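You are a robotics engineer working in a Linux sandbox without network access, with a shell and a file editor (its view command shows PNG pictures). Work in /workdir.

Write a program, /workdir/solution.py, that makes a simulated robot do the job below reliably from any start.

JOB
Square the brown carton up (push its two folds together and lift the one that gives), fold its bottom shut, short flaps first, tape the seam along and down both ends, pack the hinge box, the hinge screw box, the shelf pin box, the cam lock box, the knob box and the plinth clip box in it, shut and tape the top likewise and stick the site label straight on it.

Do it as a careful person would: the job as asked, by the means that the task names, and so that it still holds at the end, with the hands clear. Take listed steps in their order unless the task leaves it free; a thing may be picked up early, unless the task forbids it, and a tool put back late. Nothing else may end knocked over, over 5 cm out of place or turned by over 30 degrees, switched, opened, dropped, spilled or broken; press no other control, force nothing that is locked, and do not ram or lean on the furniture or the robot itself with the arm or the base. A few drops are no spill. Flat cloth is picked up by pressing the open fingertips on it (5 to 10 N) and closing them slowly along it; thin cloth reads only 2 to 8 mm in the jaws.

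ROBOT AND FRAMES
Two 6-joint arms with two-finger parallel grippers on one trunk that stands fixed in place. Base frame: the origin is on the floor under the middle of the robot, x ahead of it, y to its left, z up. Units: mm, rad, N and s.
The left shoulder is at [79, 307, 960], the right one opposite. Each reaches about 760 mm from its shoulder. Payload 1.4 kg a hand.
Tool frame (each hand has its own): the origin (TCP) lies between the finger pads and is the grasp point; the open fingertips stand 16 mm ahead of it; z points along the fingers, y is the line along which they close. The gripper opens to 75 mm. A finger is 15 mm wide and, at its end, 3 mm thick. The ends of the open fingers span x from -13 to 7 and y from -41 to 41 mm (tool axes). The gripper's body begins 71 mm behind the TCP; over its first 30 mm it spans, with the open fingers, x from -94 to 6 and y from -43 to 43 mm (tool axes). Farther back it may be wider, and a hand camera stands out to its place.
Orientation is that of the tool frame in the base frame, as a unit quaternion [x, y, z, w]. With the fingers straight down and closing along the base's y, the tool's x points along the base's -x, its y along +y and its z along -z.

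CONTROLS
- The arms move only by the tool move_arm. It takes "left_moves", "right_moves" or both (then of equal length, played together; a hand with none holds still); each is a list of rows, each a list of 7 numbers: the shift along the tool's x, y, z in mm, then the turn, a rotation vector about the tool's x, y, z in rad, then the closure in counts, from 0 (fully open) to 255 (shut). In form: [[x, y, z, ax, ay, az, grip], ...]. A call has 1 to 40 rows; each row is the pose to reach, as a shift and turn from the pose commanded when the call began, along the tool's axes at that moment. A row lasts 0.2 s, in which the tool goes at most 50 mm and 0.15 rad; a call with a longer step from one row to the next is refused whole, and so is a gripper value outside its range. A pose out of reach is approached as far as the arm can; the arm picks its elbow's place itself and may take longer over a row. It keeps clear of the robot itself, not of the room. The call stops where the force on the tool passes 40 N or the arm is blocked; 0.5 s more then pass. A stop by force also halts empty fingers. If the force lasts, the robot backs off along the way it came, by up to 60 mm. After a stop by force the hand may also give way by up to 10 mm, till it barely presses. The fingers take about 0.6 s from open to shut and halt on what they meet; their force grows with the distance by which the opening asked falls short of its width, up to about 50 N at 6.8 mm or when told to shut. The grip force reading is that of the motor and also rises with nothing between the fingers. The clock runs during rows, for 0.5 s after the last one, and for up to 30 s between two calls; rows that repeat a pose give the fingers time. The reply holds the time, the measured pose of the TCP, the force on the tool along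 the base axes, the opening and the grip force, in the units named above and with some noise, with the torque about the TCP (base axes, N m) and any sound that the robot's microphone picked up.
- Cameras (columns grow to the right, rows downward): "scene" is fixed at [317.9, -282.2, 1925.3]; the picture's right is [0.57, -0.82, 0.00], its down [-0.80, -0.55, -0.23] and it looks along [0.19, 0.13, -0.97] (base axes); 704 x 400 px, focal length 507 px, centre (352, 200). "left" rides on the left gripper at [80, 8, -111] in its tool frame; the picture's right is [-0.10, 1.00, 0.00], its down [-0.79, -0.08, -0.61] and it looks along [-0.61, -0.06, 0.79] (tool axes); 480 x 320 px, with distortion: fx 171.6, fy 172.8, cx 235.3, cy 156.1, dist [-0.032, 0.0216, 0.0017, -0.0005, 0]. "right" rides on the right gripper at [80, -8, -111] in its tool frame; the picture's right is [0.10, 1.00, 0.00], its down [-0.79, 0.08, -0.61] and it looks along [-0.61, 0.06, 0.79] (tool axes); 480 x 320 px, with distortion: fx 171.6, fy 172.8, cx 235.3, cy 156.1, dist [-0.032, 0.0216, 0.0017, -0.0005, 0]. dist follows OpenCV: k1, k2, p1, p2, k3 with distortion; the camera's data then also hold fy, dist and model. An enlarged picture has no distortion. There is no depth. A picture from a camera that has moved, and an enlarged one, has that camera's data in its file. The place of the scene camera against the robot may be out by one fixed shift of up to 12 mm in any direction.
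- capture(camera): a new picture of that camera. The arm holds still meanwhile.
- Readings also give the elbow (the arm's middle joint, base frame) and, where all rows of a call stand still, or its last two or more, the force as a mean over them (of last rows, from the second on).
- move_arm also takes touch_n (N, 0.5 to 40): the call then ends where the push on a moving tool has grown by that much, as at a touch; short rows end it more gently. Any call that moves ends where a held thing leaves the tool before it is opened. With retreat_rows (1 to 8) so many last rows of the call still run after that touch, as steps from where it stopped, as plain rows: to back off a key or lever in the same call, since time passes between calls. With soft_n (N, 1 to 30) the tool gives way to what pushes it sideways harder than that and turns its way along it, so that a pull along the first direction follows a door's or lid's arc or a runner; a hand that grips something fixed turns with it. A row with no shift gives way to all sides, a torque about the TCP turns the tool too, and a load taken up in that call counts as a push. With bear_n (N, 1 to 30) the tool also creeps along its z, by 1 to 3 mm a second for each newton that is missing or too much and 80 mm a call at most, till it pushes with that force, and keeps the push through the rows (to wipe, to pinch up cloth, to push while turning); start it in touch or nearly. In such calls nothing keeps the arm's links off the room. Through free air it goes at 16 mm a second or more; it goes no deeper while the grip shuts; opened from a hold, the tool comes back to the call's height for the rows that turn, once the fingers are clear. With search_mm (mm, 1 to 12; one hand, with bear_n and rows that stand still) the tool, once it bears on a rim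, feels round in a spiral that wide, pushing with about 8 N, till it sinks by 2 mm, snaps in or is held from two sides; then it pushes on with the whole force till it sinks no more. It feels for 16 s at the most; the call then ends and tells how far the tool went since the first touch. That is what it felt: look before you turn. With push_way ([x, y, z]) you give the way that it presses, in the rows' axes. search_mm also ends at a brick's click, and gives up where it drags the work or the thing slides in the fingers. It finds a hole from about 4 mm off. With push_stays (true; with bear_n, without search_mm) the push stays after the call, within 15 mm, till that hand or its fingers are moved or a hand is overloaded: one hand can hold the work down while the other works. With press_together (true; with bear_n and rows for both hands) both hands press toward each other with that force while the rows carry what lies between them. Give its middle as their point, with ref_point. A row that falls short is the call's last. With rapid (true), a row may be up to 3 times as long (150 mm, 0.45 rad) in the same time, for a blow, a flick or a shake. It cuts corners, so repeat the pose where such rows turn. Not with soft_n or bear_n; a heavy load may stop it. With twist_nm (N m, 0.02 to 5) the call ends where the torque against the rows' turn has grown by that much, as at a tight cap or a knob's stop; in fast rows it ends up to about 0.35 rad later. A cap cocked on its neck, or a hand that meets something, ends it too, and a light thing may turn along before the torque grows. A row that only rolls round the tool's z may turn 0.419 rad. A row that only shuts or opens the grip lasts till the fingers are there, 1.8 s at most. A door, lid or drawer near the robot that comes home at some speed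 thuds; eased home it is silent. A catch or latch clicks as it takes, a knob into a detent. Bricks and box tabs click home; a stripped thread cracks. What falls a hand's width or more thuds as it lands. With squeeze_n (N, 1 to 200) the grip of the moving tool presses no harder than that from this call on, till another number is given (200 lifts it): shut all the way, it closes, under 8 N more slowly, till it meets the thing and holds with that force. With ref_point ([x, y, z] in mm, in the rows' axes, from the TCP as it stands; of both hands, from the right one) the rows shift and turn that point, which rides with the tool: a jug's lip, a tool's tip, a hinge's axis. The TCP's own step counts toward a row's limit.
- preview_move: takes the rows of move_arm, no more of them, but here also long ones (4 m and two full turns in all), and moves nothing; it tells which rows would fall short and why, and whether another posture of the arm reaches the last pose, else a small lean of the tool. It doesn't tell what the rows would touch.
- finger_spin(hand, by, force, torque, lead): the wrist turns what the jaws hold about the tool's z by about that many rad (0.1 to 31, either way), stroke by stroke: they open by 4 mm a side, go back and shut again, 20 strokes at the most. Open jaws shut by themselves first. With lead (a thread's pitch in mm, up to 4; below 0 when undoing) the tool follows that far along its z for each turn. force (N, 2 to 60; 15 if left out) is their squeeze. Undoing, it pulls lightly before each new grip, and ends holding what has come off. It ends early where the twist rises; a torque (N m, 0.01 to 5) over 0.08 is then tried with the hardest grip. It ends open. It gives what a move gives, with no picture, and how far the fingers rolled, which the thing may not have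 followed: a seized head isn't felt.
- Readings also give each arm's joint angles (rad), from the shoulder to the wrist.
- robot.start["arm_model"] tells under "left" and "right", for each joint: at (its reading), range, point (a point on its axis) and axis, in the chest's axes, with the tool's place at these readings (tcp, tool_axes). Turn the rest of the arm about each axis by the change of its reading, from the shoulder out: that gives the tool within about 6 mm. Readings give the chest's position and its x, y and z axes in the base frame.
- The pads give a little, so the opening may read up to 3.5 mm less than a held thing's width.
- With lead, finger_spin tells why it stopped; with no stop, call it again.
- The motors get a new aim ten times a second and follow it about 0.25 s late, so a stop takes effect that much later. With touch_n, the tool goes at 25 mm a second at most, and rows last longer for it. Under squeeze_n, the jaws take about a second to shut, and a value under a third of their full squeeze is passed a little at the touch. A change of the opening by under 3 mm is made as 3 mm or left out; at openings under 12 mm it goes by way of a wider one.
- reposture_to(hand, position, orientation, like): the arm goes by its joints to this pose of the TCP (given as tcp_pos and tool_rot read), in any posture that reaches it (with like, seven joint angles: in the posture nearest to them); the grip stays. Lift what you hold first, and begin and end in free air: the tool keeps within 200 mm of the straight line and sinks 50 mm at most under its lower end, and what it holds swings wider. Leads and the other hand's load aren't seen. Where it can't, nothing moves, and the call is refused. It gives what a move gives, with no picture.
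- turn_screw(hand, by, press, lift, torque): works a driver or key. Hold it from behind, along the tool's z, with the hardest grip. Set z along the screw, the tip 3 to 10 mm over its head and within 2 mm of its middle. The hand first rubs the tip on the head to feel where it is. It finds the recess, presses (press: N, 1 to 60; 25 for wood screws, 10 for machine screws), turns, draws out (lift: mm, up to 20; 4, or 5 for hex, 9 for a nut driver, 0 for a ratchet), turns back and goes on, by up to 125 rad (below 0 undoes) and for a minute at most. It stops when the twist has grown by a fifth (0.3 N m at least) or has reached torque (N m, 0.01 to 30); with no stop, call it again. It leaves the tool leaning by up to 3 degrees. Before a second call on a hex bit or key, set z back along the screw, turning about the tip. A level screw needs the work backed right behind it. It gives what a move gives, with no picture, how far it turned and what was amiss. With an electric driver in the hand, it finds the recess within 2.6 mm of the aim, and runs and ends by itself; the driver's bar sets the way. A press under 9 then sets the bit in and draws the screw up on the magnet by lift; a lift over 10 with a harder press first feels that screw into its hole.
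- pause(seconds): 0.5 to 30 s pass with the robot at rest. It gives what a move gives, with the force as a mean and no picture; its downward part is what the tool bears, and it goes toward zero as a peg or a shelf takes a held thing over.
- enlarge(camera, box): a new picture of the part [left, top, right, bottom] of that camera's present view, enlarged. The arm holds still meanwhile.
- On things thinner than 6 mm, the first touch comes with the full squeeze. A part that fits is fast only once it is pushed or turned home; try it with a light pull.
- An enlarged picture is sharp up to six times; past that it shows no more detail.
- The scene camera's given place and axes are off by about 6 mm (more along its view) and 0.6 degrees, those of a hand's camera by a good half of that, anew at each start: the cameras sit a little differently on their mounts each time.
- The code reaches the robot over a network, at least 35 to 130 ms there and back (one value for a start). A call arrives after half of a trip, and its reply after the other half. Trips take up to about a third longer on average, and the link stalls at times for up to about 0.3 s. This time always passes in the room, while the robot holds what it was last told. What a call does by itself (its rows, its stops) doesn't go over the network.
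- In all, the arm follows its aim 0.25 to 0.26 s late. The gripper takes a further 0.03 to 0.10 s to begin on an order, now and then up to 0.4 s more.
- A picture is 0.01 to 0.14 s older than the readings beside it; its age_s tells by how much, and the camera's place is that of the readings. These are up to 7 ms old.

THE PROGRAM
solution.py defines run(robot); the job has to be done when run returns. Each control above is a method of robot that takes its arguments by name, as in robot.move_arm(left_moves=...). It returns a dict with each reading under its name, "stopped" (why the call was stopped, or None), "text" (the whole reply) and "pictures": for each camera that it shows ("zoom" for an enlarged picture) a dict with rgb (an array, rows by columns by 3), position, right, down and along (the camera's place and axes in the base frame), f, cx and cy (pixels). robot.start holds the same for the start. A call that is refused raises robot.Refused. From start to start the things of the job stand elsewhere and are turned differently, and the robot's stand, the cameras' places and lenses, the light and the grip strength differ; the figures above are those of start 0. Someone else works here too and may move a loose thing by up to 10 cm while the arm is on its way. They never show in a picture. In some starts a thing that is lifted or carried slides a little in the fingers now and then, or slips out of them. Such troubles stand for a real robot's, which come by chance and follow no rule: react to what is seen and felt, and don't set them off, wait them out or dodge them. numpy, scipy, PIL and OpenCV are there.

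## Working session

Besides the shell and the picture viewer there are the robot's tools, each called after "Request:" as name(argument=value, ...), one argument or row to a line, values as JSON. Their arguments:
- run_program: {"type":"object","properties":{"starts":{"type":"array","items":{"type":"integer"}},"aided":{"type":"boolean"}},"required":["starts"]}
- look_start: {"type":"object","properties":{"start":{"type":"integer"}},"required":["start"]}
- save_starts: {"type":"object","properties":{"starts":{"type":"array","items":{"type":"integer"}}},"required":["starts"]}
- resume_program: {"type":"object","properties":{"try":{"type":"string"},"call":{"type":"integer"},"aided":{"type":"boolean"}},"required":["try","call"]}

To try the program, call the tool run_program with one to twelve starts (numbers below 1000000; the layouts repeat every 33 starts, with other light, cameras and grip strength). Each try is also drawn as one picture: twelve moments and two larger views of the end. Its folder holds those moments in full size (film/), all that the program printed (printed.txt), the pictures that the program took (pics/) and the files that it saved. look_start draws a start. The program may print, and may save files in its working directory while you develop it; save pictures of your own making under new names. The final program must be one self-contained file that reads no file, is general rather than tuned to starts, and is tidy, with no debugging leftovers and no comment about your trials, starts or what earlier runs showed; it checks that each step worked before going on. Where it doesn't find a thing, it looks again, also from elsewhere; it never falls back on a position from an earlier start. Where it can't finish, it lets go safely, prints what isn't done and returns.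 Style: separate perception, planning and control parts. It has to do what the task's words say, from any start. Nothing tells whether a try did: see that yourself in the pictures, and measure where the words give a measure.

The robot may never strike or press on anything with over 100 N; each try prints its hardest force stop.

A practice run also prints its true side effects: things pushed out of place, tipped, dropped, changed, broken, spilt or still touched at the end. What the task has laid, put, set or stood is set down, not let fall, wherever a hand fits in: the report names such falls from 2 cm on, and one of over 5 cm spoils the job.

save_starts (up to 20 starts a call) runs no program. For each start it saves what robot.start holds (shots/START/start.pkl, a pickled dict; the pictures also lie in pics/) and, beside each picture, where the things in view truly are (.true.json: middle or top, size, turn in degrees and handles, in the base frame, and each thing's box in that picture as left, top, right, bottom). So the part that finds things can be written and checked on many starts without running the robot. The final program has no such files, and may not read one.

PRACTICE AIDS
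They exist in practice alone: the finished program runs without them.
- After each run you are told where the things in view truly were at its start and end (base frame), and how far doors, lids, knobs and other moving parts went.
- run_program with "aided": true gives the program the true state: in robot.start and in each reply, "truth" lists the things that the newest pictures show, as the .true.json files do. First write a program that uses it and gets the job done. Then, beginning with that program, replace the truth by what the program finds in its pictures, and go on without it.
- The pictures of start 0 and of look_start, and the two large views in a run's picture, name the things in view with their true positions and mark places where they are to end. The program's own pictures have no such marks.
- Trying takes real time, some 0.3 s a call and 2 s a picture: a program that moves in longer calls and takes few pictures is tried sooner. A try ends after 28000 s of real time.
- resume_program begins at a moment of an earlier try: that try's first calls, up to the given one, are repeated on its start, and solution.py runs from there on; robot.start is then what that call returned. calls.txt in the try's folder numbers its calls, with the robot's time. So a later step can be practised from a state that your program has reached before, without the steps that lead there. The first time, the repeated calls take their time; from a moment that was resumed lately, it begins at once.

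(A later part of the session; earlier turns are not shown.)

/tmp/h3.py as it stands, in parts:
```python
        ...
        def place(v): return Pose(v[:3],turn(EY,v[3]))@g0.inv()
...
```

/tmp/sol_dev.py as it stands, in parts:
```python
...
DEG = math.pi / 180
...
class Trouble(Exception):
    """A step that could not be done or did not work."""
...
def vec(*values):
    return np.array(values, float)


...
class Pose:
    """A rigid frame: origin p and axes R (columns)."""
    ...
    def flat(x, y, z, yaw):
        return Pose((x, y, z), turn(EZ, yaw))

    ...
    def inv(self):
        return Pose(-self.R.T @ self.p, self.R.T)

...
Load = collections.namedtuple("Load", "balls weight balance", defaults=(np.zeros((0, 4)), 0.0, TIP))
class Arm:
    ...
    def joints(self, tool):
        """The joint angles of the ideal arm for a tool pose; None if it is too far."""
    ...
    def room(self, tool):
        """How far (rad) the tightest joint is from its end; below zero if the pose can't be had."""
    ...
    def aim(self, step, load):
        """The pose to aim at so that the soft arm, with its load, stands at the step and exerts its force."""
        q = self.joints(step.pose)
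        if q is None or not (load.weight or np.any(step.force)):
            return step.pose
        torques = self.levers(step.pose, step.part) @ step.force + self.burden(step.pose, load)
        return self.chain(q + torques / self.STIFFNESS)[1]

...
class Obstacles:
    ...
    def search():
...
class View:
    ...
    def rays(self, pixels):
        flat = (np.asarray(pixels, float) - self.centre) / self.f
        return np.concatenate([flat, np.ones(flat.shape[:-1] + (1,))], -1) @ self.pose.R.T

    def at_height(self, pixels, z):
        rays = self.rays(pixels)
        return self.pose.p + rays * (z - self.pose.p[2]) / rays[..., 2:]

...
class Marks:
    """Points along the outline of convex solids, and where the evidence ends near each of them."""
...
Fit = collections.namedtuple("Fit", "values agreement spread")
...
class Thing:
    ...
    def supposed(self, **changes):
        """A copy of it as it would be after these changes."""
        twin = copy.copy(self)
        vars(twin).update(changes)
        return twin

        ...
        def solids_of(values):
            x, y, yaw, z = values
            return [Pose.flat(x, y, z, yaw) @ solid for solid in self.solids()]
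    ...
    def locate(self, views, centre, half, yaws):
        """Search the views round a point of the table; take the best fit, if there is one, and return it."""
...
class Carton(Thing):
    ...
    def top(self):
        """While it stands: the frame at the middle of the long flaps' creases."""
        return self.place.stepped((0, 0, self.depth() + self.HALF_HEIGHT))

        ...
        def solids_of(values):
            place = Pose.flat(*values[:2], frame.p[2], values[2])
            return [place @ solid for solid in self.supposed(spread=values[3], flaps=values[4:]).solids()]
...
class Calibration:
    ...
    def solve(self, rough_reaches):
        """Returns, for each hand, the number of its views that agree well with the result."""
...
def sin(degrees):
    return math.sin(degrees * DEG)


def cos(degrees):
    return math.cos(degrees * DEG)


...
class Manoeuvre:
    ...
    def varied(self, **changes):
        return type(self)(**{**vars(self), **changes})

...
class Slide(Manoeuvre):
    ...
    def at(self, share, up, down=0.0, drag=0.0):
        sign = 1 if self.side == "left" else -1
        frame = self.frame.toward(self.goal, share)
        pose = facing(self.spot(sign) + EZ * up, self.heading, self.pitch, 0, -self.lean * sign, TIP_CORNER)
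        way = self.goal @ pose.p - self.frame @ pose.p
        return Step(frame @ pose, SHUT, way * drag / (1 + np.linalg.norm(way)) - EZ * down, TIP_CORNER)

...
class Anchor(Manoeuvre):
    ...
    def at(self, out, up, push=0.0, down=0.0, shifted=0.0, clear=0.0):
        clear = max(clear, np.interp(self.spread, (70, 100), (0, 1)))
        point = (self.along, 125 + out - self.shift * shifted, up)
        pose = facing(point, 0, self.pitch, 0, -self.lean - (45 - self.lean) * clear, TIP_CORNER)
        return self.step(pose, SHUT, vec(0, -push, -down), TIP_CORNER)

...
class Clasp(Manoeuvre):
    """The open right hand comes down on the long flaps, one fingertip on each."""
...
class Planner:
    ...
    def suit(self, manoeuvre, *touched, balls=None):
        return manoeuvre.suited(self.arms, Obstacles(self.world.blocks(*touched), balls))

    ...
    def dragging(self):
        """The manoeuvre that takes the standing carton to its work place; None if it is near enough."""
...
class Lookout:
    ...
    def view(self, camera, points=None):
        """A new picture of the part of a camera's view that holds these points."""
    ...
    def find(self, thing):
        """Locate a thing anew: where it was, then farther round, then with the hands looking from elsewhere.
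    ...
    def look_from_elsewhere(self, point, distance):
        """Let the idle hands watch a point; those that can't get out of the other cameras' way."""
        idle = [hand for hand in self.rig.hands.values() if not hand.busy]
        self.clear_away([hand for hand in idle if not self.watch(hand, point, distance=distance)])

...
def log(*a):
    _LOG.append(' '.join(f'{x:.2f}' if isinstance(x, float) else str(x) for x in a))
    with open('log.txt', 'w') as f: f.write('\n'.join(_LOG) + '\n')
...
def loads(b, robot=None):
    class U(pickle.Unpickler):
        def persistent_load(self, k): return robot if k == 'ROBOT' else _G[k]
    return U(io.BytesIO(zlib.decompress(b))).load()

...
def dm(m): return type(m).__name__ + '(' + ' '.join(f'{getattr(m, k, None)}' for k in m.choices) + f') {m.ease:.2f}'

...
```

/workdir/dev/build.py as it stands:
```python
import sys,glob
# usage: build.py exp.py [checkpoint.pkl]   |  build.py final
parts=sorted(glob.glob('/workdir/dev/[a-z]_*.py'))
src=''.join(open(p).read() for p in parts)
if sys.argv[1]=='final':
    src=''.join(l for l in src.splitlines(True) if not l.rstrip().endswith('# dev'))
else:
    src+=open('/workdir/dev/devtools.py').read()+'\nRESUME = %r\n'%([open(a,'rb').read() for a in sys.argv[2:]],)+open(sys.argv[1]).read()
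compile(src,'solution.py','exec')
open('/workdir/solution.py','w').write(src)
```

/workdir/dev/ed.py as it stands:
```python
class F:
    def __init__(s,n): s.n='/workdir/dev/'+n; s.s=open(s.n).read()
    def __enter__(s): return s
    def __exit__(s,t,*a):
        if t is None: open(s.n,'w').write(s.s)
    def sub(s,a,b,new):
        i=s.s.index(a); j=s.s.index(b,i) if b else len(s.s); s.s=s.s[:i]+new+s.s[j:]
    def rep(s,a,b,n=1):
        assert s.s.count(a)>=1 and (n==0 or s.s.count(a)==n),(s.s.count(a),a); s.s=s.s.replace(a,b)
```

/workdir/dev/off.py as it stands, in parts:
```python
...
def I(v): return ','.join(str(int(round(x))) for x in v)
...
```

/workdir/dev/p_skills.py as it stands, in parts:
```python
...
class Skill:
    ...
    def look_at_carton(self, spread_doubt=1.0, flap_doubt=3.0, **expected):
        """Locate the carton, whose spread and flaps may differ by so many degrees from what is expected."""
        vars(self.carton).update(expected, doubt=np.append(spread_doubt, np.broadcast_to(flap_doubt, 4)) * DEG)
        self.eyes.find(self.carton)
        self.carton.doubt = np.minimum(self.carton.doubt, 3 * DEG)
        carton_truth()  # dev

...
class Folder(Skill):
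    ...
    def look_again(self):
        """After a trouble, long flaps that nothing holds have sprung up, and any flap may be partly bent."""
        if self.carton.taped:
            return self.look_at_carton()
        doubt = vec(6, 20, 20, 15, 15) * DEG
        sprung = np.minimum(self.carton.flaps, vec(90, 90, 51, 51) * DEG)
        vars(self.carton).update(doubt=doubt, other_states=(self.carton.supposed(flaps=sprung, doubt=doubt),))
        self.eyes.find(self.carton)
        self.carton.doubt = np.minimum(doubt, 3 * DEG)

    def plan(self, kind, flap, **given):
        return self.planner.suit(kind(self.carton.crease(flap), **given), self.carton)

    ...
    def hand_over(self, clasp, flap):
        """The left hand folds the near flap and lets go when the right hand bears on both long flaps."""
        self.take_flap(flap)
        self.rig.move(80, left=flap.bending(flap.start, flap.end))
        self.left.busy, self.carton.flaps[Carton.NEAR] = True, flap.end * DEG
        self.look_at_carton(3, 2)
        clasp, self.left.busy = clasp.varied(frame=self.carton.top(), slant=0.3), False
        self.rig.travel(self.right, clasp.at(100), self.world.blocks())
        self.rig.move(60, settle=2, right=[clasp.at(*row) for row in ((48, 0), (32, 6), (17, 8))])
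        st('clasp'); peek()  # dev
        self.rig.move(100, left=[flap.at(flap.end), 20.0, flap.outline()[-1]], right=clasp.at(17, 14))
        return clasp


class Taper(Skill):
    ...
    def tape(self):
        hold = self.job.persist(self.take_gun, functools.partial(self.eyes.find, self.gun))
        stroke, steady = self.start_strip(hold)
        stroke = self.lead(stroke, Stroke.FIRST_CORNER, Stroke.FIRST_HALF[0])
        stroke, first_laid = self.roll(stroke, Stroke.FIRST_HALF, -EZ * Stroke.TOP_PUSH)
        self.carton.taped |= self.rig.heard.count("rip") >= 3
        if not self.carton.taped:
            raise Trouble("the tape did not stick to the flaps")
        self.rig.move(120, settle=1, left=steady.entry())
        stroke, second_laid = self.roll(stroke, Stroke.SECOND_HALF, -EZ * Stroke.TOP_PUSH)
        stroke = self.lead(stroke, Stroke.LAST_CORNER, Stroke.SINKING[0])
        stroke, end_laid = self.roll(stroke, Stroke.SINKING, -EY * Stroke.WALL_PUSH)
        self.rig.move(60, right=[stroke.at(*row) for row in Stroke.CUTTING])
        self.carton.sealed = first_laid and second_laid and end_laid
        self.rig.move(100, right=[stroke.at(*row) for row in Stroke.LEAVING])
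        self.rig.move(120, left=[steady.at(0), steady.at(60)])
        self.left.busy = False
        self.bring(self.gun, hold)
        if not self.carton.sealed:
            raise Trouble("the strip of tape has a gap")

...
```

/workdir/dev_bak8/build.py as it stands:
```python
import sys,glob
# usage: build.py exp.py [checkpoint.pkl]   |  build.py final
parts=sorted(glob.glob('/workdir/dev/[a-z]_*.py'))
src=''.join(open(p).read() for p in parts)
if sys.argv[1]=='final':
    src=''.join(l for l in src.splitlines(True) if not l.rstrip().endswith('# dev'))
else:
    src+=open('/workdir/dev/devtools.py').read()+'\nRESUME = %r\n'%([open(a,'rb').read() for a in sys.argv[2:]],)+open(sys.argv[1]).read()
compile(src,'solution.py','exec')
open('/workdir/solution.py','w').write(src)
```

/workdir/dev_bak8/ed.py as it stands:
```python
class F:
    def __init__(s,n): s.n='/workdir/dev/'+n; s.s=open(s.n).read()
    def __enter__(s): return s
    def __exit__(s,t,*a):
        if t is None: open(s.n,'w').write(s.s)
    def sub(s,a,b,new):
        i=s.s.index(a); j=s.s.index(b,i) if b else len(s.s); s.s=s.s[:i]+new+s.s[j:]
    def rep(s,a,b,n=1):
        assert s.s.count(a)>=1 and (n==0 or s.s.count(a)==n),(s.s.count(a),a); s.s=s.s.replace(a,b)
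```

```bash
cd /workdir/runs; sed -n '/checkpoint 14/,/pressed/p' 111_start63/log.txt | cut -c1-170; cd ../dev; cat > /tmp/t.py <<'E'
exec(open('/workdir/dev/off.py').read())
n,job=loads(open('/workdir/runs/111_start63/cp_18.pkl','rb').read())
P=job.planner; c=job.world.carton; arm=job.rig.right.arm
for x,y,a in ((497,-295,25),(505,-305,26),(510,-312,27),(512,-316,28),(520,-320,28)):
    c.place=Pose.flat(x,y,job.world.height,a*DEG)
    cl=P.suit(Clasp(c.top()),c)
    v=cl.varied(slant=0.3)
    d=P.dragging()
    print(x,y,a,dm(cl),[round(arm.room(v.at(*r).pose)/DEG) for r in ((100,0),(48,0),(32,6),(17,8),(0,19))],[round(arm.room(arm.aim(v.at(*r),Load()))/DEG) for r in ((100,0),(48,0),(32,6),(17,8),(0,19))], I(arm.joints(v.at(100).pose)/DEG), d and dm(d))
E
python3 /tmp/t.py
```

```text
== checkpoint 14 call 440 t694 -> straighten
== checkpoint 15 call 441 t695 -> bend_short_flaps
plan RightFlap(68) 1.00 LeftFlap(35 -85) 1.00
[446]  saw carton by srl [0.28, 0.8] at 485,-294/24 moved -2,1/-0.8 spread 93 flaps 1,-4,1,0
plan Straddle(73) 1.00
[450] right flap | l tip 439,-179,801 lag -3,11,-15 push 2,-3,-1 g0.0 | r tip 494,-345,827 lag 19,-5,24 push 2,1,-9 g50.1
    truth: carton 578,-258,792 yaw -66.0 tilt 90, bw 92, lbf 90, lw 88, rtf 100, rw 88
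[452] braced | l tip 439,-180,801 lag -3,11,-15 push 1,-3,0 g0.0 | r tip 519,-396,819 lag 5,5,38 push 2,0,-12 g54.3
    truth: carton 578,-258,792 yaw -66.0 tilt 90, bw 92, lbf 90, lw 88, rbf 90, rtf 101
[455] left flap | l tip 465,-243,801 lag 21,-30,60 push 1,-1,-7 g0.0 | r tip 519,-397,819 lag 1,10,38 push 3,-1,-12 g53.8
    truth: carton 578,-258,792 yaw -66.0 tilt 90, bbf 90, fbf 90, lbf 90, ltf 126, lw 88, rbf 90, rtf 101
[461]  saw carton by srl [0.34, 0.7] at 491,-299/23 moved 6,-5/-0.2 spread 91 flaps 53,34,2,1
    truth: carton 578,-258,792 yaw -66.0 tilt 90, bw 92, lbf 90, ltf 70, lw 88, rtf 60
== checkpoint 16 call 462 t732 -> tuck_left_flap
plan Straddle(80) 1.00
[467]  saw carton by srl [0.35, 0.8] at 490,-298/24 moved -1,1/0.1 spread 93 flaps 53,37,-1,1
[468] straddle | r tip 431,-193,794 lag 12,-3,11 push 0,1,-5 g66.0
    truth: carton 578,-258,792 yaw -66.0 tilt 90, bbf 90, bw 92, fbf 90, lbf 90, ltf 133, lw 88
   !! 470 stopped in row 9 (right hand): the held thing left the tool
[470] squeezed | r tip 430,-195,795 lag 0,0,0 push 0,0,0 g16.0
    truth: carton 578,-258,792 yaw -66.0 tilt 90, bbf 90, bw 92, fbf 90, lbf 90, ltf 163, lw 88
[475]  saw carton by srl [0.36, 0.81] at 490,-298/24 moved 0,0/-0.0 spread 93 flaps 79,39,-1,1
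    truth: carton 578,-258,792 yaw -66.0 tilt 90, bw 92, lbf 90, ltf 85, lw 88, rtf 60
== checkpoint 17 call 476 t749 -> crease_far_flap
plan HoldDown(8 84) 1.00 FarFlap(12) 1.00
[482]  saw carton by sl [0.33, 0.87] at 489,-298/24 moved -1,-1/0.4 spread 92 flaps 78,39,0,0
[487] far 45 | l tip 488,-201,884 lag 32,-38,116 push 1,-1,-9 g2.9 | r tip 506,-377,829 lag 10,-7,19 push 2,1,-7 g0.0
    truth: carton 578,-259,792 yaw -66.0 tilt 90, bw 91, ftf 44, ltf 88, lw 89, rtf 100, rw 89
[490] 80 | l tip 471,-208,846 lag 22,-32,114 push 1,-1,-9 g2.9
    truth: carton 578,-259,792 yaw -66.0 tilt 90, ftf 81, lbf 90, ltf 89, lw 89, rtf 89, rw 89
[495]  saw carton by sl [0.33, 0.79] at 490,-298/24 moved 0,0/-0.0 spread 91 flaps 76,84,3,38
    truth: carton 578,-259,792 yaw -66.0 tilt 90, ftf 40, lbf 90, ltf 88, lw 89, rtf 85, rw 89
== checkpoint 18 call 496 t780 -> seal
plan Clasp(90 90 -68) 1.00 NearFlap(5) 1.00
[501]  saw carton by srl [0.28, 0.61] at 494,-297/27 moved 4,1/2.8 spread 89 flaps 78,83,3,38
[508]  saw carton by srl [0.38, 0.59] at 495,-294/28 moved 1,3/1.0 spread 89 flaps 78,82,71,39
[511]  saw carton by srl [0.38, 0.57] at 495,-294/28 moved 2,3/0.9 spread 89 flaps 79,82,71,39
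    truth: carton 578,-258,792 yaw -65.0 tilt 90, bbf 90, btf 72, bw 90, ftf 39, lbf 90, ltf 89, lw 89
[513] clasp | l tip 432,-228,857 lag 24,-25,100 push -1,1,-9 g3.1 | r tip 539,-351,864 lag 14,5,29 push 0,-1,-9 g75.0
    truth: carton 578,-258,792 yaw -65.0 tilt 90, btf 72, ftf 59, lbf 90, ltf 89, lw 90, rtf 89, rw 90
[516] flat | l tip 398,-165,858 lag -1,-1,-4 push 0,1,0 g20.0 | r tip 530,-355,839 lag 21,8,57 push 2,-1,-18 g47.1
[519]  saw carton by srl [0.41, 0.62] at 490,-296/25 moved -6,-2/-2.7 spread 91 flaps 90,90,92,90
    truth: carton 577,-258,792 yaw -65.0 tilt 90, bbf 90, btf 90, bw 90, fbf 90, ftf 90, ltf 90, lw 90
   sprung 0.21 0.17
[525] pressed | l tip 467,-249,837 lag 75,-104,176 push 1,-1,-18 g40.0
497 -295 25 Clasp(84 90 -68) 1.00 [21, 25, 27, 28, 29] [21, 25, 26, 28, 30] -14,43,52,73,10,52 None
505 -305 26 Clasp(84 90 -68) 1.00 [15, 19, 22, 24, 26] [15, 19, 23, 25, 27] -15,48,43,76,10,50 EndDrag(5) 1.00
510 -312 27 Clasp(84 90 -68) 0.98 [7, 12, 15, 18, 20] [7, 12, 16, 19, 24] -15,52,36,80,11,49 EndDrag(5) 1.00
512 -316 28 Clasp(78 90 -68) 1.00 [21, 24, 26, 28, 30] [21, 24, 28, 30, 32] -17,46,49,69,15,47 EndDrag(5) 1.00
520 -320 28 Clasp(78 90 -68) 1.00 [15, 18, 21, 23, 25] [15, 18, 22, 24, 28] -17,49,43,72,15,47 EndDrag(5) 1.00
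```

```bash
cd /workdir/dev; sed -n '/^class View/,$p' d_vision.py; cat > looks.py <<'E'
# carton looks with truth from the logs
import re,glob,math,numpy as np
def looks(pattern):
    out=[]
    for f in sorted(sum((glob.glob(f'/workdir/runs/{p}/log.txt') for p in pattern),[])):
        L=open(f).read().split('\n'); step=0; last=None; rows=[]; plan=''
        def tr(l):
            m=re.search(r'truth: carton (-?\d+),(-?\d+),(\d+) yaw (-?[\d.]+) tilt (\d+)',l)
            if m and abs(int(m[5])-90)<3:
                a=(float(m[4])+90+90)%180-90; return float(m[1]),float(m[2]),a
        for i,l in enumerate(L):
            if m:=re.search(r'checkpoint (\d+)',l): step=int(m[1])
            if l.startswith('plan'): plan=l.split('(')[0][5:]
            if 'truth:' in l: last=tr(l)
            m=re.match(r'\[(\d+)\]  saw carton by (\w+) \[(.*?)\] at (-?\d+),(-?\d+)/(-?\d+)',l)
            if m and step in(5,6,7,8,15,16,17,18) and not re.search('saw carton',L[i+1]):
                after='truth:' in L[i+1]
                t=tr(L[i+1]) if after else last
                if t:
                    x,y,a=map(float,m.groups()[3:]); c,s=math.cos(math.radians(t[2])),math.sin(math.radians(t[2]))
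                    cands=[(t[0]+k*87*c,t[1]+k*87*s) for k in(1,-1)]; tx,ty=min(cands,key=lambda p:math.dist(p,(x,y)))
                    rows.append(dict(run=f.split('/')[3],n=int(m[1]),step=step,plan=plan+'+'*after,est=np.array([x,y,a]),true=np.array([tx,ty,t[2]]),ag=m[3]))
        if len(rows)>5:
            off=np.median([r['est']-r['true'] for r in rows],0)
            for r in rows: r['true']=r['true']+off
            out+=rows
    return out
if __name__=='__main__':
    R=looks(['10[0-9]_*','11[0-9]_*','098_*']); import collections
    G=collections.defaultdict(list)
    for r in R: G[(r['step']>10,r['plan'])].append(r['est']-r['true'])
    for k,v in sorted(G.items()): v=np.abs(v); print(k,len(v),np.round(np.sqrt((v**2).mean(0)),1),np.round(v.max(0),1))
E
python3 looks.py
```

```text
class View:
    """A picture with its camera; white is the colour that the table has in it."""

    def __init__(self, picture, camera="scene", read=None):
        self.camera, self.read = camera, read
        self.rgb = np.ascontiguousarray(picture["rgb"], np.uint8)
        axes = np.column_stack([picture["right"], picture["down"], picture["along"]])
        self.pose = self.told = Pose(picture["position"], Rotation.from_matrix(axes).as_matrix())
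        self.f = vec(picture["f"], picture.get("fy", picture["f"]))
        self.centre = vec(picture["cx"], picture["cy"]) - 0.5
        self.size = vec(self.rgb.shape[1], self.rgb.shape[0])
        self.white = vec(150, 150, 150)
        self.hidden = np.zeros(self.rgb.shape[:2], np.float32)

    def project(self, points):
        local = self.pose.inv() @ points
        return self.centre + self.f * local[..., :2] / np.maximum(local[..., 2:], 10.0)

    def mm_per_pixel(self, points):
        return np.maximum((points - self.pose.p) @ self.pose.R[:, 2], 10.0) / self.f[0]

    def sees(self, point):
        return (self.pose.inv() @ point)[2] > 60 and sample(self.hidden, [[self.project(point)]], 1.0)[0, 0] < 0.5

    def rays(self, pixels):
        flat = (np.asarray(pixels, float) - self.centre) / self.f
        return np.concatenate([flat, np.ones(flat.shape[:-1] + (1,))], -1) @ self.pose.R.T

    def at_height(self, pixels, z):
        rays = self.rays(pixels)
        return self.pose.p + rays * (z - self.pose.p[2]) / rays[..., 2:]

    def box_round(self, points):
        """The part of the picture, in its own proportions, that holds these points."""
        pixels = self.project(np.asarray(points, float))
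        low, high = np.clip(pixels.min(0), 0, self.size), np.clip(pixels.max(0), 0, self.size)
        half = self.size / 2 * float(np.clip(((high - low) / self.size).max(), 1 / 6, 1))
        middle = np.clip((low + high) / 2, half, self.size - half)
        return np.concatenate([middle - half, middle + half]).round()

    def hide(self, parts, margin):
        """Mark as not seen what the hull of each group of balls covers."""
        for balls in parts:
            ahead = balls[(self.pose.inv() @ balls[:, :3])[:, 2] > balls[:, 3]]
            rims = [Pose.aimed(ball[:3], ball[:3] - self.pose.p, self.pose.R[:, 0]) @ ring(ball[3] + margin)
                    for ball in ahead]
            if rims:
                fill_hull(self.hidden, self.project(np.vstack(rims)))

    def tone(self):
        """Redness, blueness and lightness against the table."""
        logs = np.log((cv2.GaussianBlur(self.rgb.astype(np.float32), (0, 0), 0.7) + 8) / np.float32(self.white + 8))
        return logs[..., 0] - logs[..., 1], logs[..., 2] - logs[..., 1], logs[..., 1]

    def likeness(self, *colours):
        """From 0 to 1: how much each pixel looks like one of these colours."""
        red, blue, light = self.tone
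        found = []
        for colour in colours:
            grey = ramp(np.hypot(red, blue), 0.2, 0.1)
            if colour == "black":
                found.append(grey * ramp(light, -0.5, -0.9))
            elif colour == "white":
                found.append(grey * ramp(light, 0.0, 0.25))
            else:
                against = (red + 1j * blue) / complex(*COLOURS[colour])
                found.append(ramp(against.real, 0.25, 0.75) * ramp(against.real, 1.9, 1.5)
                             * ramp(np.abs(np.angle(against)), 0.4, 0.2))
        return np.max(found, 0).astype(np.float32)


COLOURS = {"brown": (0.19, -0.26), "blue": (-0.2, 0.34), "red": (0.69, -0.06), "yellow": (0.165, -0.83),
           "green": (-0.245, -0.235), "orange": (0.54, -0.44), "amber": (0.385, -0.67), "scarlet": (0.94, -0.08)}


def ramp(values, none, full):
    return np.clip((values - none) / (full - none), 0, 1)


def fill_hull(image, pixels, value=1.0):
    corners = np.clip(np.round(pixels * 8), -1e5, 1e5).astype(np.int32)
    cv2.fillConvexPoly(image, cv2.convexHull(corners), value, shift=3)


def sample(image, pixels, outside=0.0):
    """The image's values at a table of pixel places."""
    image, pixels = np.asarray(image, np.float32), np.asarray(pixels, np.float32)
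    return cv2.remap(image, pixels[..., 0], pixels[..., 1], cv2.INTER_LINEAR, borderValue=outside)


def plane_grid(frame, half, step):
    """Points of a frame's xy plane: rows follow y and columns x."""
    x, y = np.meshgrid(*(np.arange(-round(h / step), round(h / step) + 1) * step for h in half))
    return frame @ np.stack([x, y, np.zeros_like(x)], -1)


def layers(solids):
    """Convex solids cut into a few level layers: the height of each, and the outlines in it."""
    clouds = [np.vstack([(solid[:, None] * share + solid * (1 - share)).reshape(-1, 3) for share in (0, 0.2, 0.4)])
              for solid in solids]
    low, high = np.vstack(solids)[:, 2].min() - 0.1, np.vstack(solids)[:, 2].max() + 0.1
    bounds = np.linspace(low, high, 1 + int(np.clip((high - low) / 12, 1, 6)))
    for bottom, top in zip(bounds, bounds[1:]):
        parts = [cloud[(cloud[:, 2] >= bottom) & (cloud[:, 2] <= top), :2] for cloud in clouds]
        yield (bottom + top) / 2, [cv2.convexHull(part.astype(np.float32))[:, 0] for part in parts if len(part)]


def search_shape(sights, solids, centre, half, yaws, step):
    """Scored level frames, best first, at which the solids cover much evidence and have little round them."""
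    span = int(np.linalg.norm(np.vstack(solids)[:, :2], axis=1).max() / step) + 5
    scores = []
    for height, outlines in layers(solids):
        points = plane_grid(Pose(centre + EZ * height), np.add(half, span * step), step)
        votes = voters = 0
        for view, evidence in sights:
            pixels = view.project(points)
            seen = 1 - sample(view.hidden, pixels, 1.0)
            votes, voters = votes + seen * (sample(evidence, pixels) - 0.4), voters + seen
        votes = votes / np.maximum(voters, max(1.0, len(sights) / 3))
        scores.append([])
        for yaw in yaws:
            inside = np.zeros((2 * span + 1,) * 2, np.float32)
            for outline in outlines:
                fill_hull(inside, outline @ turn(EZ, yaw)[:2, :2].T / step + span)
            around = cv2.dilate(inside, np.ones((7, 7), np.uint8)) - inside
            kernel = inside / max(inside.sum(), 1) - 0.5 * around / max(around.sum(), 1)
            scores[-1].append(cv2.filter2D(votes, -1, kernel, borderType=cv2.BORDER_CONSTANT)[span:-span, span:-span])
    found = []
    for yaw, table in zip(yaws, np.mean(scores, 0)):
        _, score, _, place = cv2.minMaxLoc(table)
        shift = (place - (vec(*table.shape[::-1]) - 1) / 2) * step
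        found.append((score, Pose.flat(*(centre[:2] + shift), centre[2], yaw)))
    return sorted(found, key=lambda entry: -entry[0])


class Marks:
    """Points along the outline of convex solids, and where the evidence ends near each of them."""

    def __init__(self, view, evidence, solids, reach, spacing):
        self.view = view
        corners = np.vstack(solids)
        pixels, cover = view.project(corners), np.zeros_like(view.hidden)
        ends, shares, first = [(0, 1)], [0.5], 0
        for solid in solids:
            own = pixels[first:first + len(solid)]
            fill_hull(cover, own)
            hull = cv2.convexHull(own.astype(np.float32), returnPoints=False)[:, 0] + first
            for a, b in zip(hull, np.roll(hull, -1)):
                length = np.linalg.norm(pixels[b] - pixels[a]) * view.mm_per_pixel(corners[a])
                count = min(round(length / spacing), 60)
                ends += [(a, b)] * count
                shares += [(k + 0.5) / count for k in range(count)]
            first += len(solid)
        self.ends, self.shares = np.array(ends), np.array(shares)[:, None]
        points = self.points(corners)
        along = pixels[self.ends[:, 1]] - pixels[self.ends[:, 0]]
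        normals = along[:, ::-1] * (1, -1) / (np.linalg.norm(along, axis=1, keepdims=True) + 1e-9)
        marks, scale = view.project(points), view.mm_per_pixel(points)[:, None]
        offsets = np.arange(-reach - 4, reach + 4.1, 0.5)
        lines = marks[:, None] + (normals / scale)[:, None] * offsets[:, None]
        covered = sample(view.hidden, lines, 1.0) > 0.1
        keep = (sample(cover, (marks + 2.5 * normals)[None])[0] < 0.5) & (scale[:, 0] * view.f[0] > 40)
        keep &= ~covered[:, np.abs(offsets) <= 3].any(1) & (np.arange(len(keep)) > 0)
        falls = -ndimage.gaussian_filter1d(sample(evidence, lines), 2.5, axis=1, order=1) * 6.3
        falls[ndimage.maximum_filter1d(covered, 9, axis=1)] = 0
        peaks = falls * (falls == ndimage.maximum_filter1d(falls, 5, axis=1))
        best = np.argmax(peaks * (1 - 0.5 * np.abs(offsets) / (reach + 2)), axis=1)[keep]
        crest = np.maximum(falls[keep] - 0.7 * falls[keep, best, None], 1e-9)
        crest = crest * (np.abs(offsets - offsets[best, None]) < 3)
        self.ends, self.shares, self.normals = self.ends[keep], self.shares[keep], (normals * scale)[keep]
        self.found = np.sum(lines[keep] * crest[..., None], 1) / crest.sum(1, keepdims=True)
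        self.strong = falls[keep, best] > 0.25

    def points(self, corners):
        return corners[self.ends[:, 0]] * (1 - self.shares) + corners[self.ends[:, 1]] * self.shares

    def misses(self, corners):
        """How many millimetres the outline of these corners lies outside each clear edge."""
        return np.sum((self.view.project(self.points(corners)) - self.found) * self.normals, 1)[self.strong]


Fit = collections.namedtuple("Fit", "values agreement spread")


def fit_shape(sights, solids_of, values, leeway, reaches=(10, 5, 3), spacing=8.0):
    """Adjust a shape's values till its outline lies on the evidence in each (view, evidence) pair.

    The fit tells the share of the visible outline that agrees, and how well each value is known.
    """
    start = values = np.array(values, float)
    leeway = np.array(leeway, float)
    for reach in reaches:
        solids = solids_of(values)
        marks = [Marks(view, evidence, solids, reach, spacing) for view, evidence in sights]

        def misses(trial):
            corners = np.vstack(solids_of(trial))
            return np.concatenate([mark.misses(corners) for mark in marks])

        missed = misses(values)
        slopes = np.column_stack([misses(values + nudge) - missed for nudge in np.diag(leeway) / 100]) * 100
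        step, knowledge = robust_step(slopes, missed, (values - start) / leeway, max(1.0, reach / 4))
        values = values + step * leeway
    agreeing = np.sum(np.abs(misses(values)) < 2.5) / max(sum(len(mark.strong) for mark in marks), 12)
    return Fit(values, agreeing, np.sqrt(np.diag(np.linalg.inv(knowledge))) * leeway)


def robust_step(slopes, misses, strays, tolerance):
    """The step that removes the misses, outliers aside, and keeps the values near their prior."""
    step = np.zeros(len(strays))
    for widening in (4, 2, 1, 1):
        weights = 0.25 / (1 + ((misses + slopes @ step) / (tolerance * widening)) ** 2)
        knowledge = slopes.T @ (slopes * weights[:, None]) + np.eye(len(step))
        step = -np.linalg.solve(knowledge, slopes.T @ (weights * misses) + strays)
    return step, knowledge
(False, 'Clasp+') 48 [0.9 0.8 0.6] [1.8 2.2 2. ]
(False, 'EndDrag+') 18 [0.6 1.  0.5] [1.3 2.8 1. ]
(False, 'FarFlap') 24 [1.2 1.3 0.5] [3. 3. 1.]
(False, 'FarFlap+') 24 [0.7 1.3 0.6] [2.3 3.  1. ]
(False, 'RightFlap') 23 [1.5 2.8 0.9] [2.4 6.1 3. ]
(False, 'Straddle') 24 [1.8 1.5 0.6] [3.6 3.  1. ]
(False, 'Straddle+') 48 [1.7 1.5 0.6] [3.5 4.  2. ]
(False, 'Stroke') 24 [0.9 1.4 0.5] [3.3 5.  1. ]
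(True, 'Clasp+') 39 [1.7 2.8 0.6] [5.2 5.4 3. ]
(True, 'HoldDown') 17 [0.8 0.9 0.4] [2. 2. 1.]
(True, 'HoldDown+') 21 [1.  2.5 0.8] [2.6 6.4 2. ]
(True, 'RightFlap') 21 [3.4 3.2 0.5] [6.1 6.3 1. ]
(True, 'Straddle') 21 [0.5 1.  0.4] [1.  2.2 1. ]
(True, 'Straddle+') 38 [1.1 1.  0.6] [3.  2.2 1. ]
(True, 'Stroke') 21 [1.3 2.9 0.2] [4.  8.2 1. ]
```

```bash
cd /workdir/dev; export OMP_NUM_THREADS=1; sed -i "s/ and not re.search('saw carton',L\[i+1\]):/:/" looks.py; cat > /tmp/t.py <<'E'
import sys
sys.path.insert(0,'/workdir/dev')
from looks import looks
exec(open('/workdir/dev/off.py').read())
def seen(*a): pass
mode=sys.argv[1]
def fit_shape(sights, solids_of, values, leeway, reaches=(10, 5, 3), spacing=8.0):
    start = values = np.array(values, float)
    leeway = np.array(leeway, float)
    for reach in reaches:
        solids = solids_of(values)
        marks = [Marks(view, evidence, solids, reach, spacing) for view, evidence in sights]
        def misses(trial):
            corners = np.vstack(solids_of(trial))
            return np.concatenate([mark.misses(corners) for mark in marks])
        w=[]
        for m in marks:
            k=np.ones(m.strong.sum())
            if 'C' in mode and len(k): k*=m.strong.mean()**2
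            if 'D' in mode and len(k):
                px=m.found[m.strong]; p=m.view.at_height(px,740.); on=(m.view.rays(px)[:,2]<0)&(np.abs(p[:,:2]-(500,-250))<(400,600)).all(1)
                k*=np.where(on,1,0.4)
            w.append(k)
        w=np.concatenate(w)
        missed = misses(values)
        slopes = np.column_stack([misses(values + nudge) - missed for nudge in np.diag(leeway) / 100]) * 100
        strays=(values - start) / leeway; tolerance=max(1.0, reach / 4)
        step = np.zeros(len(strays))
        for widening in (4, 2, 1, 1):
            weights = w*w*0.25 / (1 + ((missed + slopes @ step) / (tolerance * widening)) ** 2)
            knowledge = slopes.T @ (slopes * weights[:, None]) + np.eye(len(step))
            step = -np.linalg.solve(knowledge, slopes.T @ (weights * missed) + strays)
        values = values + step * leeway
    agreeing = np.sum(np.abs(misses(values)) < 2.5) / max(sum(len(mark.strong) for mark in marks), 12)
    return Fit(values, agreeing, np.sqrt(np.diag(np.linalg.inv(knowledge))) * leeway)
G=collections.defaultdict(list)
for r in looks(['109_*','111_*','102_*']):
    if r['plan'] not in('Clasp','Clasp+','RightFlap','Stroke','HoldDown+'): continue
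    t,views=loads(open(f"/workdir/runs/{r['run']}/saw_{r['n']:04d}.pkl",'rb').read())
    t.locate(views,t.place.p,(25,25),t.place.yaw+vec(0,-6,6)*DEG)
    G[(r['step']>10,r['plan'])].append(vec(*t.place.p[:2],t.place.yaw/DEG)-r['true'])
for k,v in sorted(G.items()): v=np.abs(v); print(mode,k,len(v),np.round(np.sqrt((v**2).mean(0)),1),np.round(v.max(0),1))
E
time (python3 /tmp/t.py A > /tmp/a.txt & python3 /tmp/t.py C > /tmp/c.txt; wait;  python3 /tmp/t.py D > /tmp/d.txt & python3 /tmp/t.py CD > /tmp/cd.txt; wait); paste -d'\n' /tmp/a.txt /tmp/c.txt /tmp/d.txt /tmp/cd.txt
```

```text
A (False, 'Clasp') 14 [0.6 1.8 0.5] [1.4 4.2 0.8]
C (False, 'Clasp') 14 [0.6 1.7 0.4] [1.4 4.2 0.9]
D (False, 'Clasp') 14 [0.6 1.8 0.5] [1.4 4.2 0.8]
CD (False, 'Clasp') 14 [0.6 1.7 0.4] [1.4 4.2 0.9]
A (False, 'Clasp+') 28 [0.9 0.8 0.5] [1.7 1.6 1. ]
C (False, 'Clasp+') 28 [0.8 0.9 0.5] [1.5 1.6 1.1]
D (False, 'Clasp+') 28 [0.9 0.8 0.5] [1.7 1.8 0.9]
CD (False, 'Clasp+') 28 [0.8 0.9 0.5] [1.5 1.8 1. ]
A (False, 'RightFlap') 13 [1.6 2.3 1. ] [2.8 6.4 2.7]
C (False, 'RightFlap') 13 [1.6 2.3 0.9] [2.6 6.4 2.6]
D (False, 'RightFlap') 13 [1.5 2.  0.7] [2.3 4.4 1.7]
CD (False, 'RightFlap') 13 [1.5 2.  0.7] [2.3 4.3 1.7]
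A (False, 'Stroke') 14 [0.9 2.  0.3] [3.3 6.3 0.6]
C (False, 'Stroke') 14 [0.4 0.8 0.3] [0.9 1.5 0.7]
D (False, 'Stroke') 14 [0.4 0.8 0.3] [0.9 1.4 0.7]
CD (False, 'Stroke') 14 [0.3 0.8 0.3] [0.8 1.5 0.6]
A (True, 'Clasp') 16 [1.9 2.8 1.8] [4.1 5.6 3.8]
C (True, 'Clasp') 16 [2.4 2.8 1.5] [7.1 5.1 3.3]
D (True, 'Clasp') 16 [2.  2.8 1.8] [4.3 5.5 3.7]
CD (True, 'Clasp') 16 [2.5 2.8 1.6] [7.  5.2 3.3]
A (True, 'Clasp+') 24 [1.8 3.  0.8] [4.7 5.1 2.6]
C (True, 'Clasp+') 24 [2.1 3.  0.6] [6.3 5.5 2.3]
D (True, 'Clasp+') 24 [2.  3.2 1.1] [4.8 6.4 3.7]
CD (True, 'Clasp+') 24 [2.4 3.2 0.9] [6.3 6.5 3.5]
A (True, 'HoldDown+') 13 [0.8 2.3 0.9] [1.8 4.5 2.1]
C (True, 'HoldDown+') 13 [0.9 2.3 0.8] [1.6 4.1 2.1]
D (True, 'HoldDown+') 13 [0.9 2.2 0.8] [1.9 3.9 2.3]
CD (True, 'HoldDown+') 13 [1.  2.3 0.7] [1.9 4.3 2.4]
A (True, 'RightFlap') 13 [3.1 2.7 0.6] [5.7 5.7 1.3]
C (True, 'RightFlap') 13 [3.1 2.7 0.6] [5.6 5.7 1.3]
D (True, 'RightFlap') 13 [3.1 2.8 0.5] [5.5 5.6 1.2]
CD (True, 'RightFlap') 13 [3.1 2.8 0.5] [5.3 5.7 1.2]
A (True, 'Stroke') 13 [1.4 3.3 0.3] [3.5 8.8 0.8]
C (True, 'Stroke') 13 [1.3 3.2 0.3] [3.5 8.7 0.8]
D (True, 'Stroke') 13 [1.  2.5 0.3] [1.6 3.7 0.8]
CD (True, 'Stroke') 13 [0.9 2.2 0.3] [1.5 3.7 0.8]
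real	1m25.320s
user	2m45.961s
sys	0m0.967s
```

```bash
cd /workdir; ls dev/exp; for f in dev/exp/f*.py; do echo "## $f"; head -30 $f; done 2>/dev/null | head -80
```

```text
a.py
b.py
k2.py
l1.py
l2.py
n.py
s.py
## dev/exp/f*.py
```

```bash
cd /workdir/runs; python3 - <<'E'
import glob,re,collections
C=collections.defaultdict(list)
for f in sorted(glob.glob('*/log.txt')):
    if int(f[:3])<85: continue
    step='start'
    for l in open(f):
        if m:=re.search(r'checkpoint (\d+).*-> (\w+)',l): step=m[1]+m[2]
        if m:=re.match(r'TROUBLE \d+ (.*)',l): C[(step,re.sub(r'\d+','N',re.sub(r'the (\w+ )?\w+ box','BOX',m[1]))[:75])].append(f[:3]+':'+f.split('start')[1].split('/')[0])
for k,v in sorted(C.items()): print(k,' '.join(dict.fromkeys(v)))
E
```

```text
('01square', 'stopped in row N (left hand): the force on the tool passed its limit at N N') 086:17
('01square', 'the carton did not open') 086:36
('03park_gun', 'the tape gun is not where it was') 101:31
('08seal', 'stopped in row N (right hand): the held thing left the tool; the commanded ') 085:18
('08seal', 'the strip of tape has a gap') 085:18
('08seal', 'the tape gun is not to be seen') 085:18
('09lay_down', 'the carton is not where it was') 090:21
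('11stand_up', 'the fingers missed the flap') 101:31 102:25 102:31
('12pack', 'BOX is not to be seen') 091:34
('12pack', 'BOX is not where it was') 086:36 086:41 091:45
('12pack', 'stopped in row N (left hand): the held thing left the tool; the commanded p') 091:34
('12pack', 'stopped in row N (right hand): the held thing left the tool; the commanded ') 085:13 085:19
('12pack', 'the fingers did not close on BOX as they should') 085:15 085:35 086:38 090:21
('13pack', 'BOX is not where it was') 101:31 102:28 102:6 109:61
('13pack', "a box cannot be brought within the right hand's reach") 102:25
('13pack', 'stopped in row N (left hand): the held thing left the tool; the commanded p') 098:51 102:6
('13pack', 'stopped in row N (right hand): the held thing left the tool; the commanded ') 101:28 102:6
('13pack', 'the fingers did not close on BOX as they should') 098:53 101:31 102:31 109:37
('17seal', 'the strip of tape has a gap') 085:17
('start', 'the hands have no room to work on the tape gun') 094:43 095:43
('start', 'the tape gun is not to be seen') 097:43
```

```bash
cd /workdir/dev; python3 - <<'E'
exec(open('/workdir/dev/ed.py').read())
with F('p_skills.py') as f:
    f.sub('''        """After a trouble, long flaps that nothing holds''','''    def plan(self, kind, flap''','''        """After a trouble, long flaps that nothing holds have sprung back, and any flap may be partly bent."""
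        self.eyes.look_from_elsewhere(self.carton.top().p, 400)
        if self.carton.taped:
            return self.look_at_carton()
        doubt, (left, right, *held) = vec(6, 20, 20, 12, 12) * DEG, self.carton.flaps / DEG
        rests = [(angle - 37 * (angle > 62), *[38] * int(angle < 25)) for angle in held]
        likeliest, *others = (self.carton.supposed(flaps=vec(left, right, *long) * DEG, doubt=doubt)
                              for long in (*itertools.product(*rests), held))
        vars(self.carton).update(vars(likeliest), other_states=others)
        self.eyes.find(self.carton)
        self.carton.doubt = np.minimum(doubt, 3 * DEG)

''')
    f.rep('''        clasp, self.left.busy = clasp.varied(frame=self.carton.top(), slant=0.3), False
''','''        self.left.busy = False
        clasp = self.planner.suit(Clasp(self.carton.top(), roll=clasp.roll, slant=0.3), self.carton)
''')
E
cat > exp/inj.py <<'E'
LAST = 18
def _once(cls, name, when, count=1):
    old = getattr(cls, name); state = [count]
    def new(self, *a, **k):
        if state[0] and when(self, *a, **k):
            state[0] -= 1; raise Trouble('INJECTED in ' + name)
        return old(self, *a, **k)
    setattr(cls, name, new)
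def _inside(name): 
    f = sys._getframe()
    while f:
        if f.f_code.co_name == name: return True
        f = f.f_back
_once(Rig, 'travel', lambda s, *a, **k: _inside('hand_over'), 2)
_once(Rig, 'travel', lambda s, *a, **k: _inside('shut') and not _inside('clasp'), 1)
E
python3 build.py exp/inj.py ../runs/111_start63/cp_18.pkl
```

```text
(no output)
```

Request:
resume_program(
  try="111_start63",
  call=496,
  aided=true,
)

```text
start 63: the program ran to its end; ended at 1025 s after 199 calls; force stops 0; side effects: none; picture: runs/112_start63/film.png
truly, at the start (base frame, mm): brown carton middle [545.0, -170.0, 742.0], turned -90.0 degrees; hinge box middle [413.0, 225.0, 758.0], turned -53.0 degrees; brown carton inside top [500.0, -170.0, 828.0], turned -90.0 degrees; hinge screw box middle [561.0, 246.0, 756.0], turned 119.0 degrees; shelf pin box middle [435.0, -5.0, 754.0], turned -90.0 degrees; cam lock box middle [510.0, 14.0, 757.0], turned 176.0 degrees; knob box middle [542.0, 91.0, 759.0], turned -92.0 degrees; plinth clip box middle [665.0, 191.0, 757.0], turned -155.0 degrees; site label middle [665.0, 75.0, 815.0], turned -90.0 degrees; brown carton left bottom flap middle [455.0, -135.0, 749.0], turned to 0.0 degrees (shut 90.0, open 0.0); brown carton front bottom flap middle [451.0, -170.0, 742.0], turned to 0.0 degrees (shut 90.0, open 0.0); brown carton back bottom flap middle [451.0, -340.0, 752.0], turned to 0.0 degrees (shut 90.0, open 0.0); brown carton left wall middle [545.0, -135.0, 749.0], turned to 2.0 degrees (shut 90.0, open 0.0); brown carton back wall middle [545.0, -340.0, 752.0], turned to 178.0 degrees (shut 90.0, open 0.0); brown carton left top flap middle [635.0, -135.0, 749.0], turned to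 0.0 degrees (shut 90.0, open 0.0); brown carton front top flap middle [639.0, -170.0, 742.0], turned to 0.0 degrees (shut 90.0, open 0.0)
truly, at the end (base frame, mm): brown carton middle [575.0, -253.0, 792.0], turned -64.0 degrees; hinge box middle [502.0, -368.0, 765.0], turned -154.0 degrees; shelf pin box middle [470.0, -301.0, 759.0], turned -151.0 degrees; cam lock box middle [523.0, -278.0, 762.0], turned -151.0 degrees; knob box middle [473.0, -309.0, 799.0], turned -153.0 degrees; site label middle [665.0, 75.0, 815.0], turned -90.0 degrees; red tape gun middle [423.0, -601.0, 769.0], turned 56.0 degrees; brown carton left top flap middle [462.0, -222.0, 839.0], turned to 90.0 degrees (shut 90.0, open 0.0); brown carton front top flap middle [536.0, -272.0, 843.0], turned to 90.3 degrees (shut 90.0, open 0.0); brown carton left wall middle [443.0, -183.0, 792.0], turned to 89.5 degrees (shut 90.0, open 0.0); brown carton left bottom flap middle [462.0, -222.0, 745.0], turned to 89.7 degrees (shut 90.0, open 0.0); brown carton front bottom flap middle [536.0, -272.0, 742.0], turned to 90.0 degrees (shut 90.0, open 0.0); brown carton back top flap middle [459.0, -312.0, 843.0], turned to 90.2 degrees (shut 90.0, open 0.0); brown carton right top flap middle [532.0, -363.0, 839.0], turned to 90.0 degrees (shut 90.0, open 0.0); brown carton back bottom flap middle [459.0, -312.0, 742.0], turned to 90.0 degrees (shut 90.0, open 0.0); brown carton back wall middle [420.0, -332.0, 792.0], turned to 90.5 degrees (shut 90.0, open 0.0)
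truly, parts that move: brown carton left bottom flap turns from 90 (shut) to 0 (open) degrees: 0 at the start, 0 to 164.1 on the way, 89.7 at the end; brown carton front bottom flap turns from 90 (shut) to 0 (open) degrees: 0 at the start, -1.5 to 90.3 on the way, 90 at the end; brown carton back bottom flap turns from 90 (shut) to 0 (open) degrees: 0 at the start, -3.9 to 90.3 on the way, 90 at the end; brown carton left wall turns from 90 (shut) to 0 (open) degrees: 2 at the start, 2 to 135 on the way, 89.5 at the end; brown carton back wall turns from 90 (shut) to 0 (open) degrees: 178 at the start, 45 to 178 on the way, 90.5 at the end; brown carton left top flap turns from 90 (shut) to 0 (open) degrees: 0 at the start, -1.4 to 163.1 on the way, 90 at the end; brown carton front top flap turns from 90 (shut) to 0 (open) degrees: 0 at the start, -2 to 90.3 on the way, 90.3 at the end; brown carton back top flap turns from 90 (shut) to 0 (open) degrees: 0 at the start, -1 to 90.3 on the way, 90.2 at the end
Trying again, since INJECTED in travel.
Trying again, since INJECTED in travel.
Trying again, since INJECTED in travel.
The carton is packed, taped and labelled.
```

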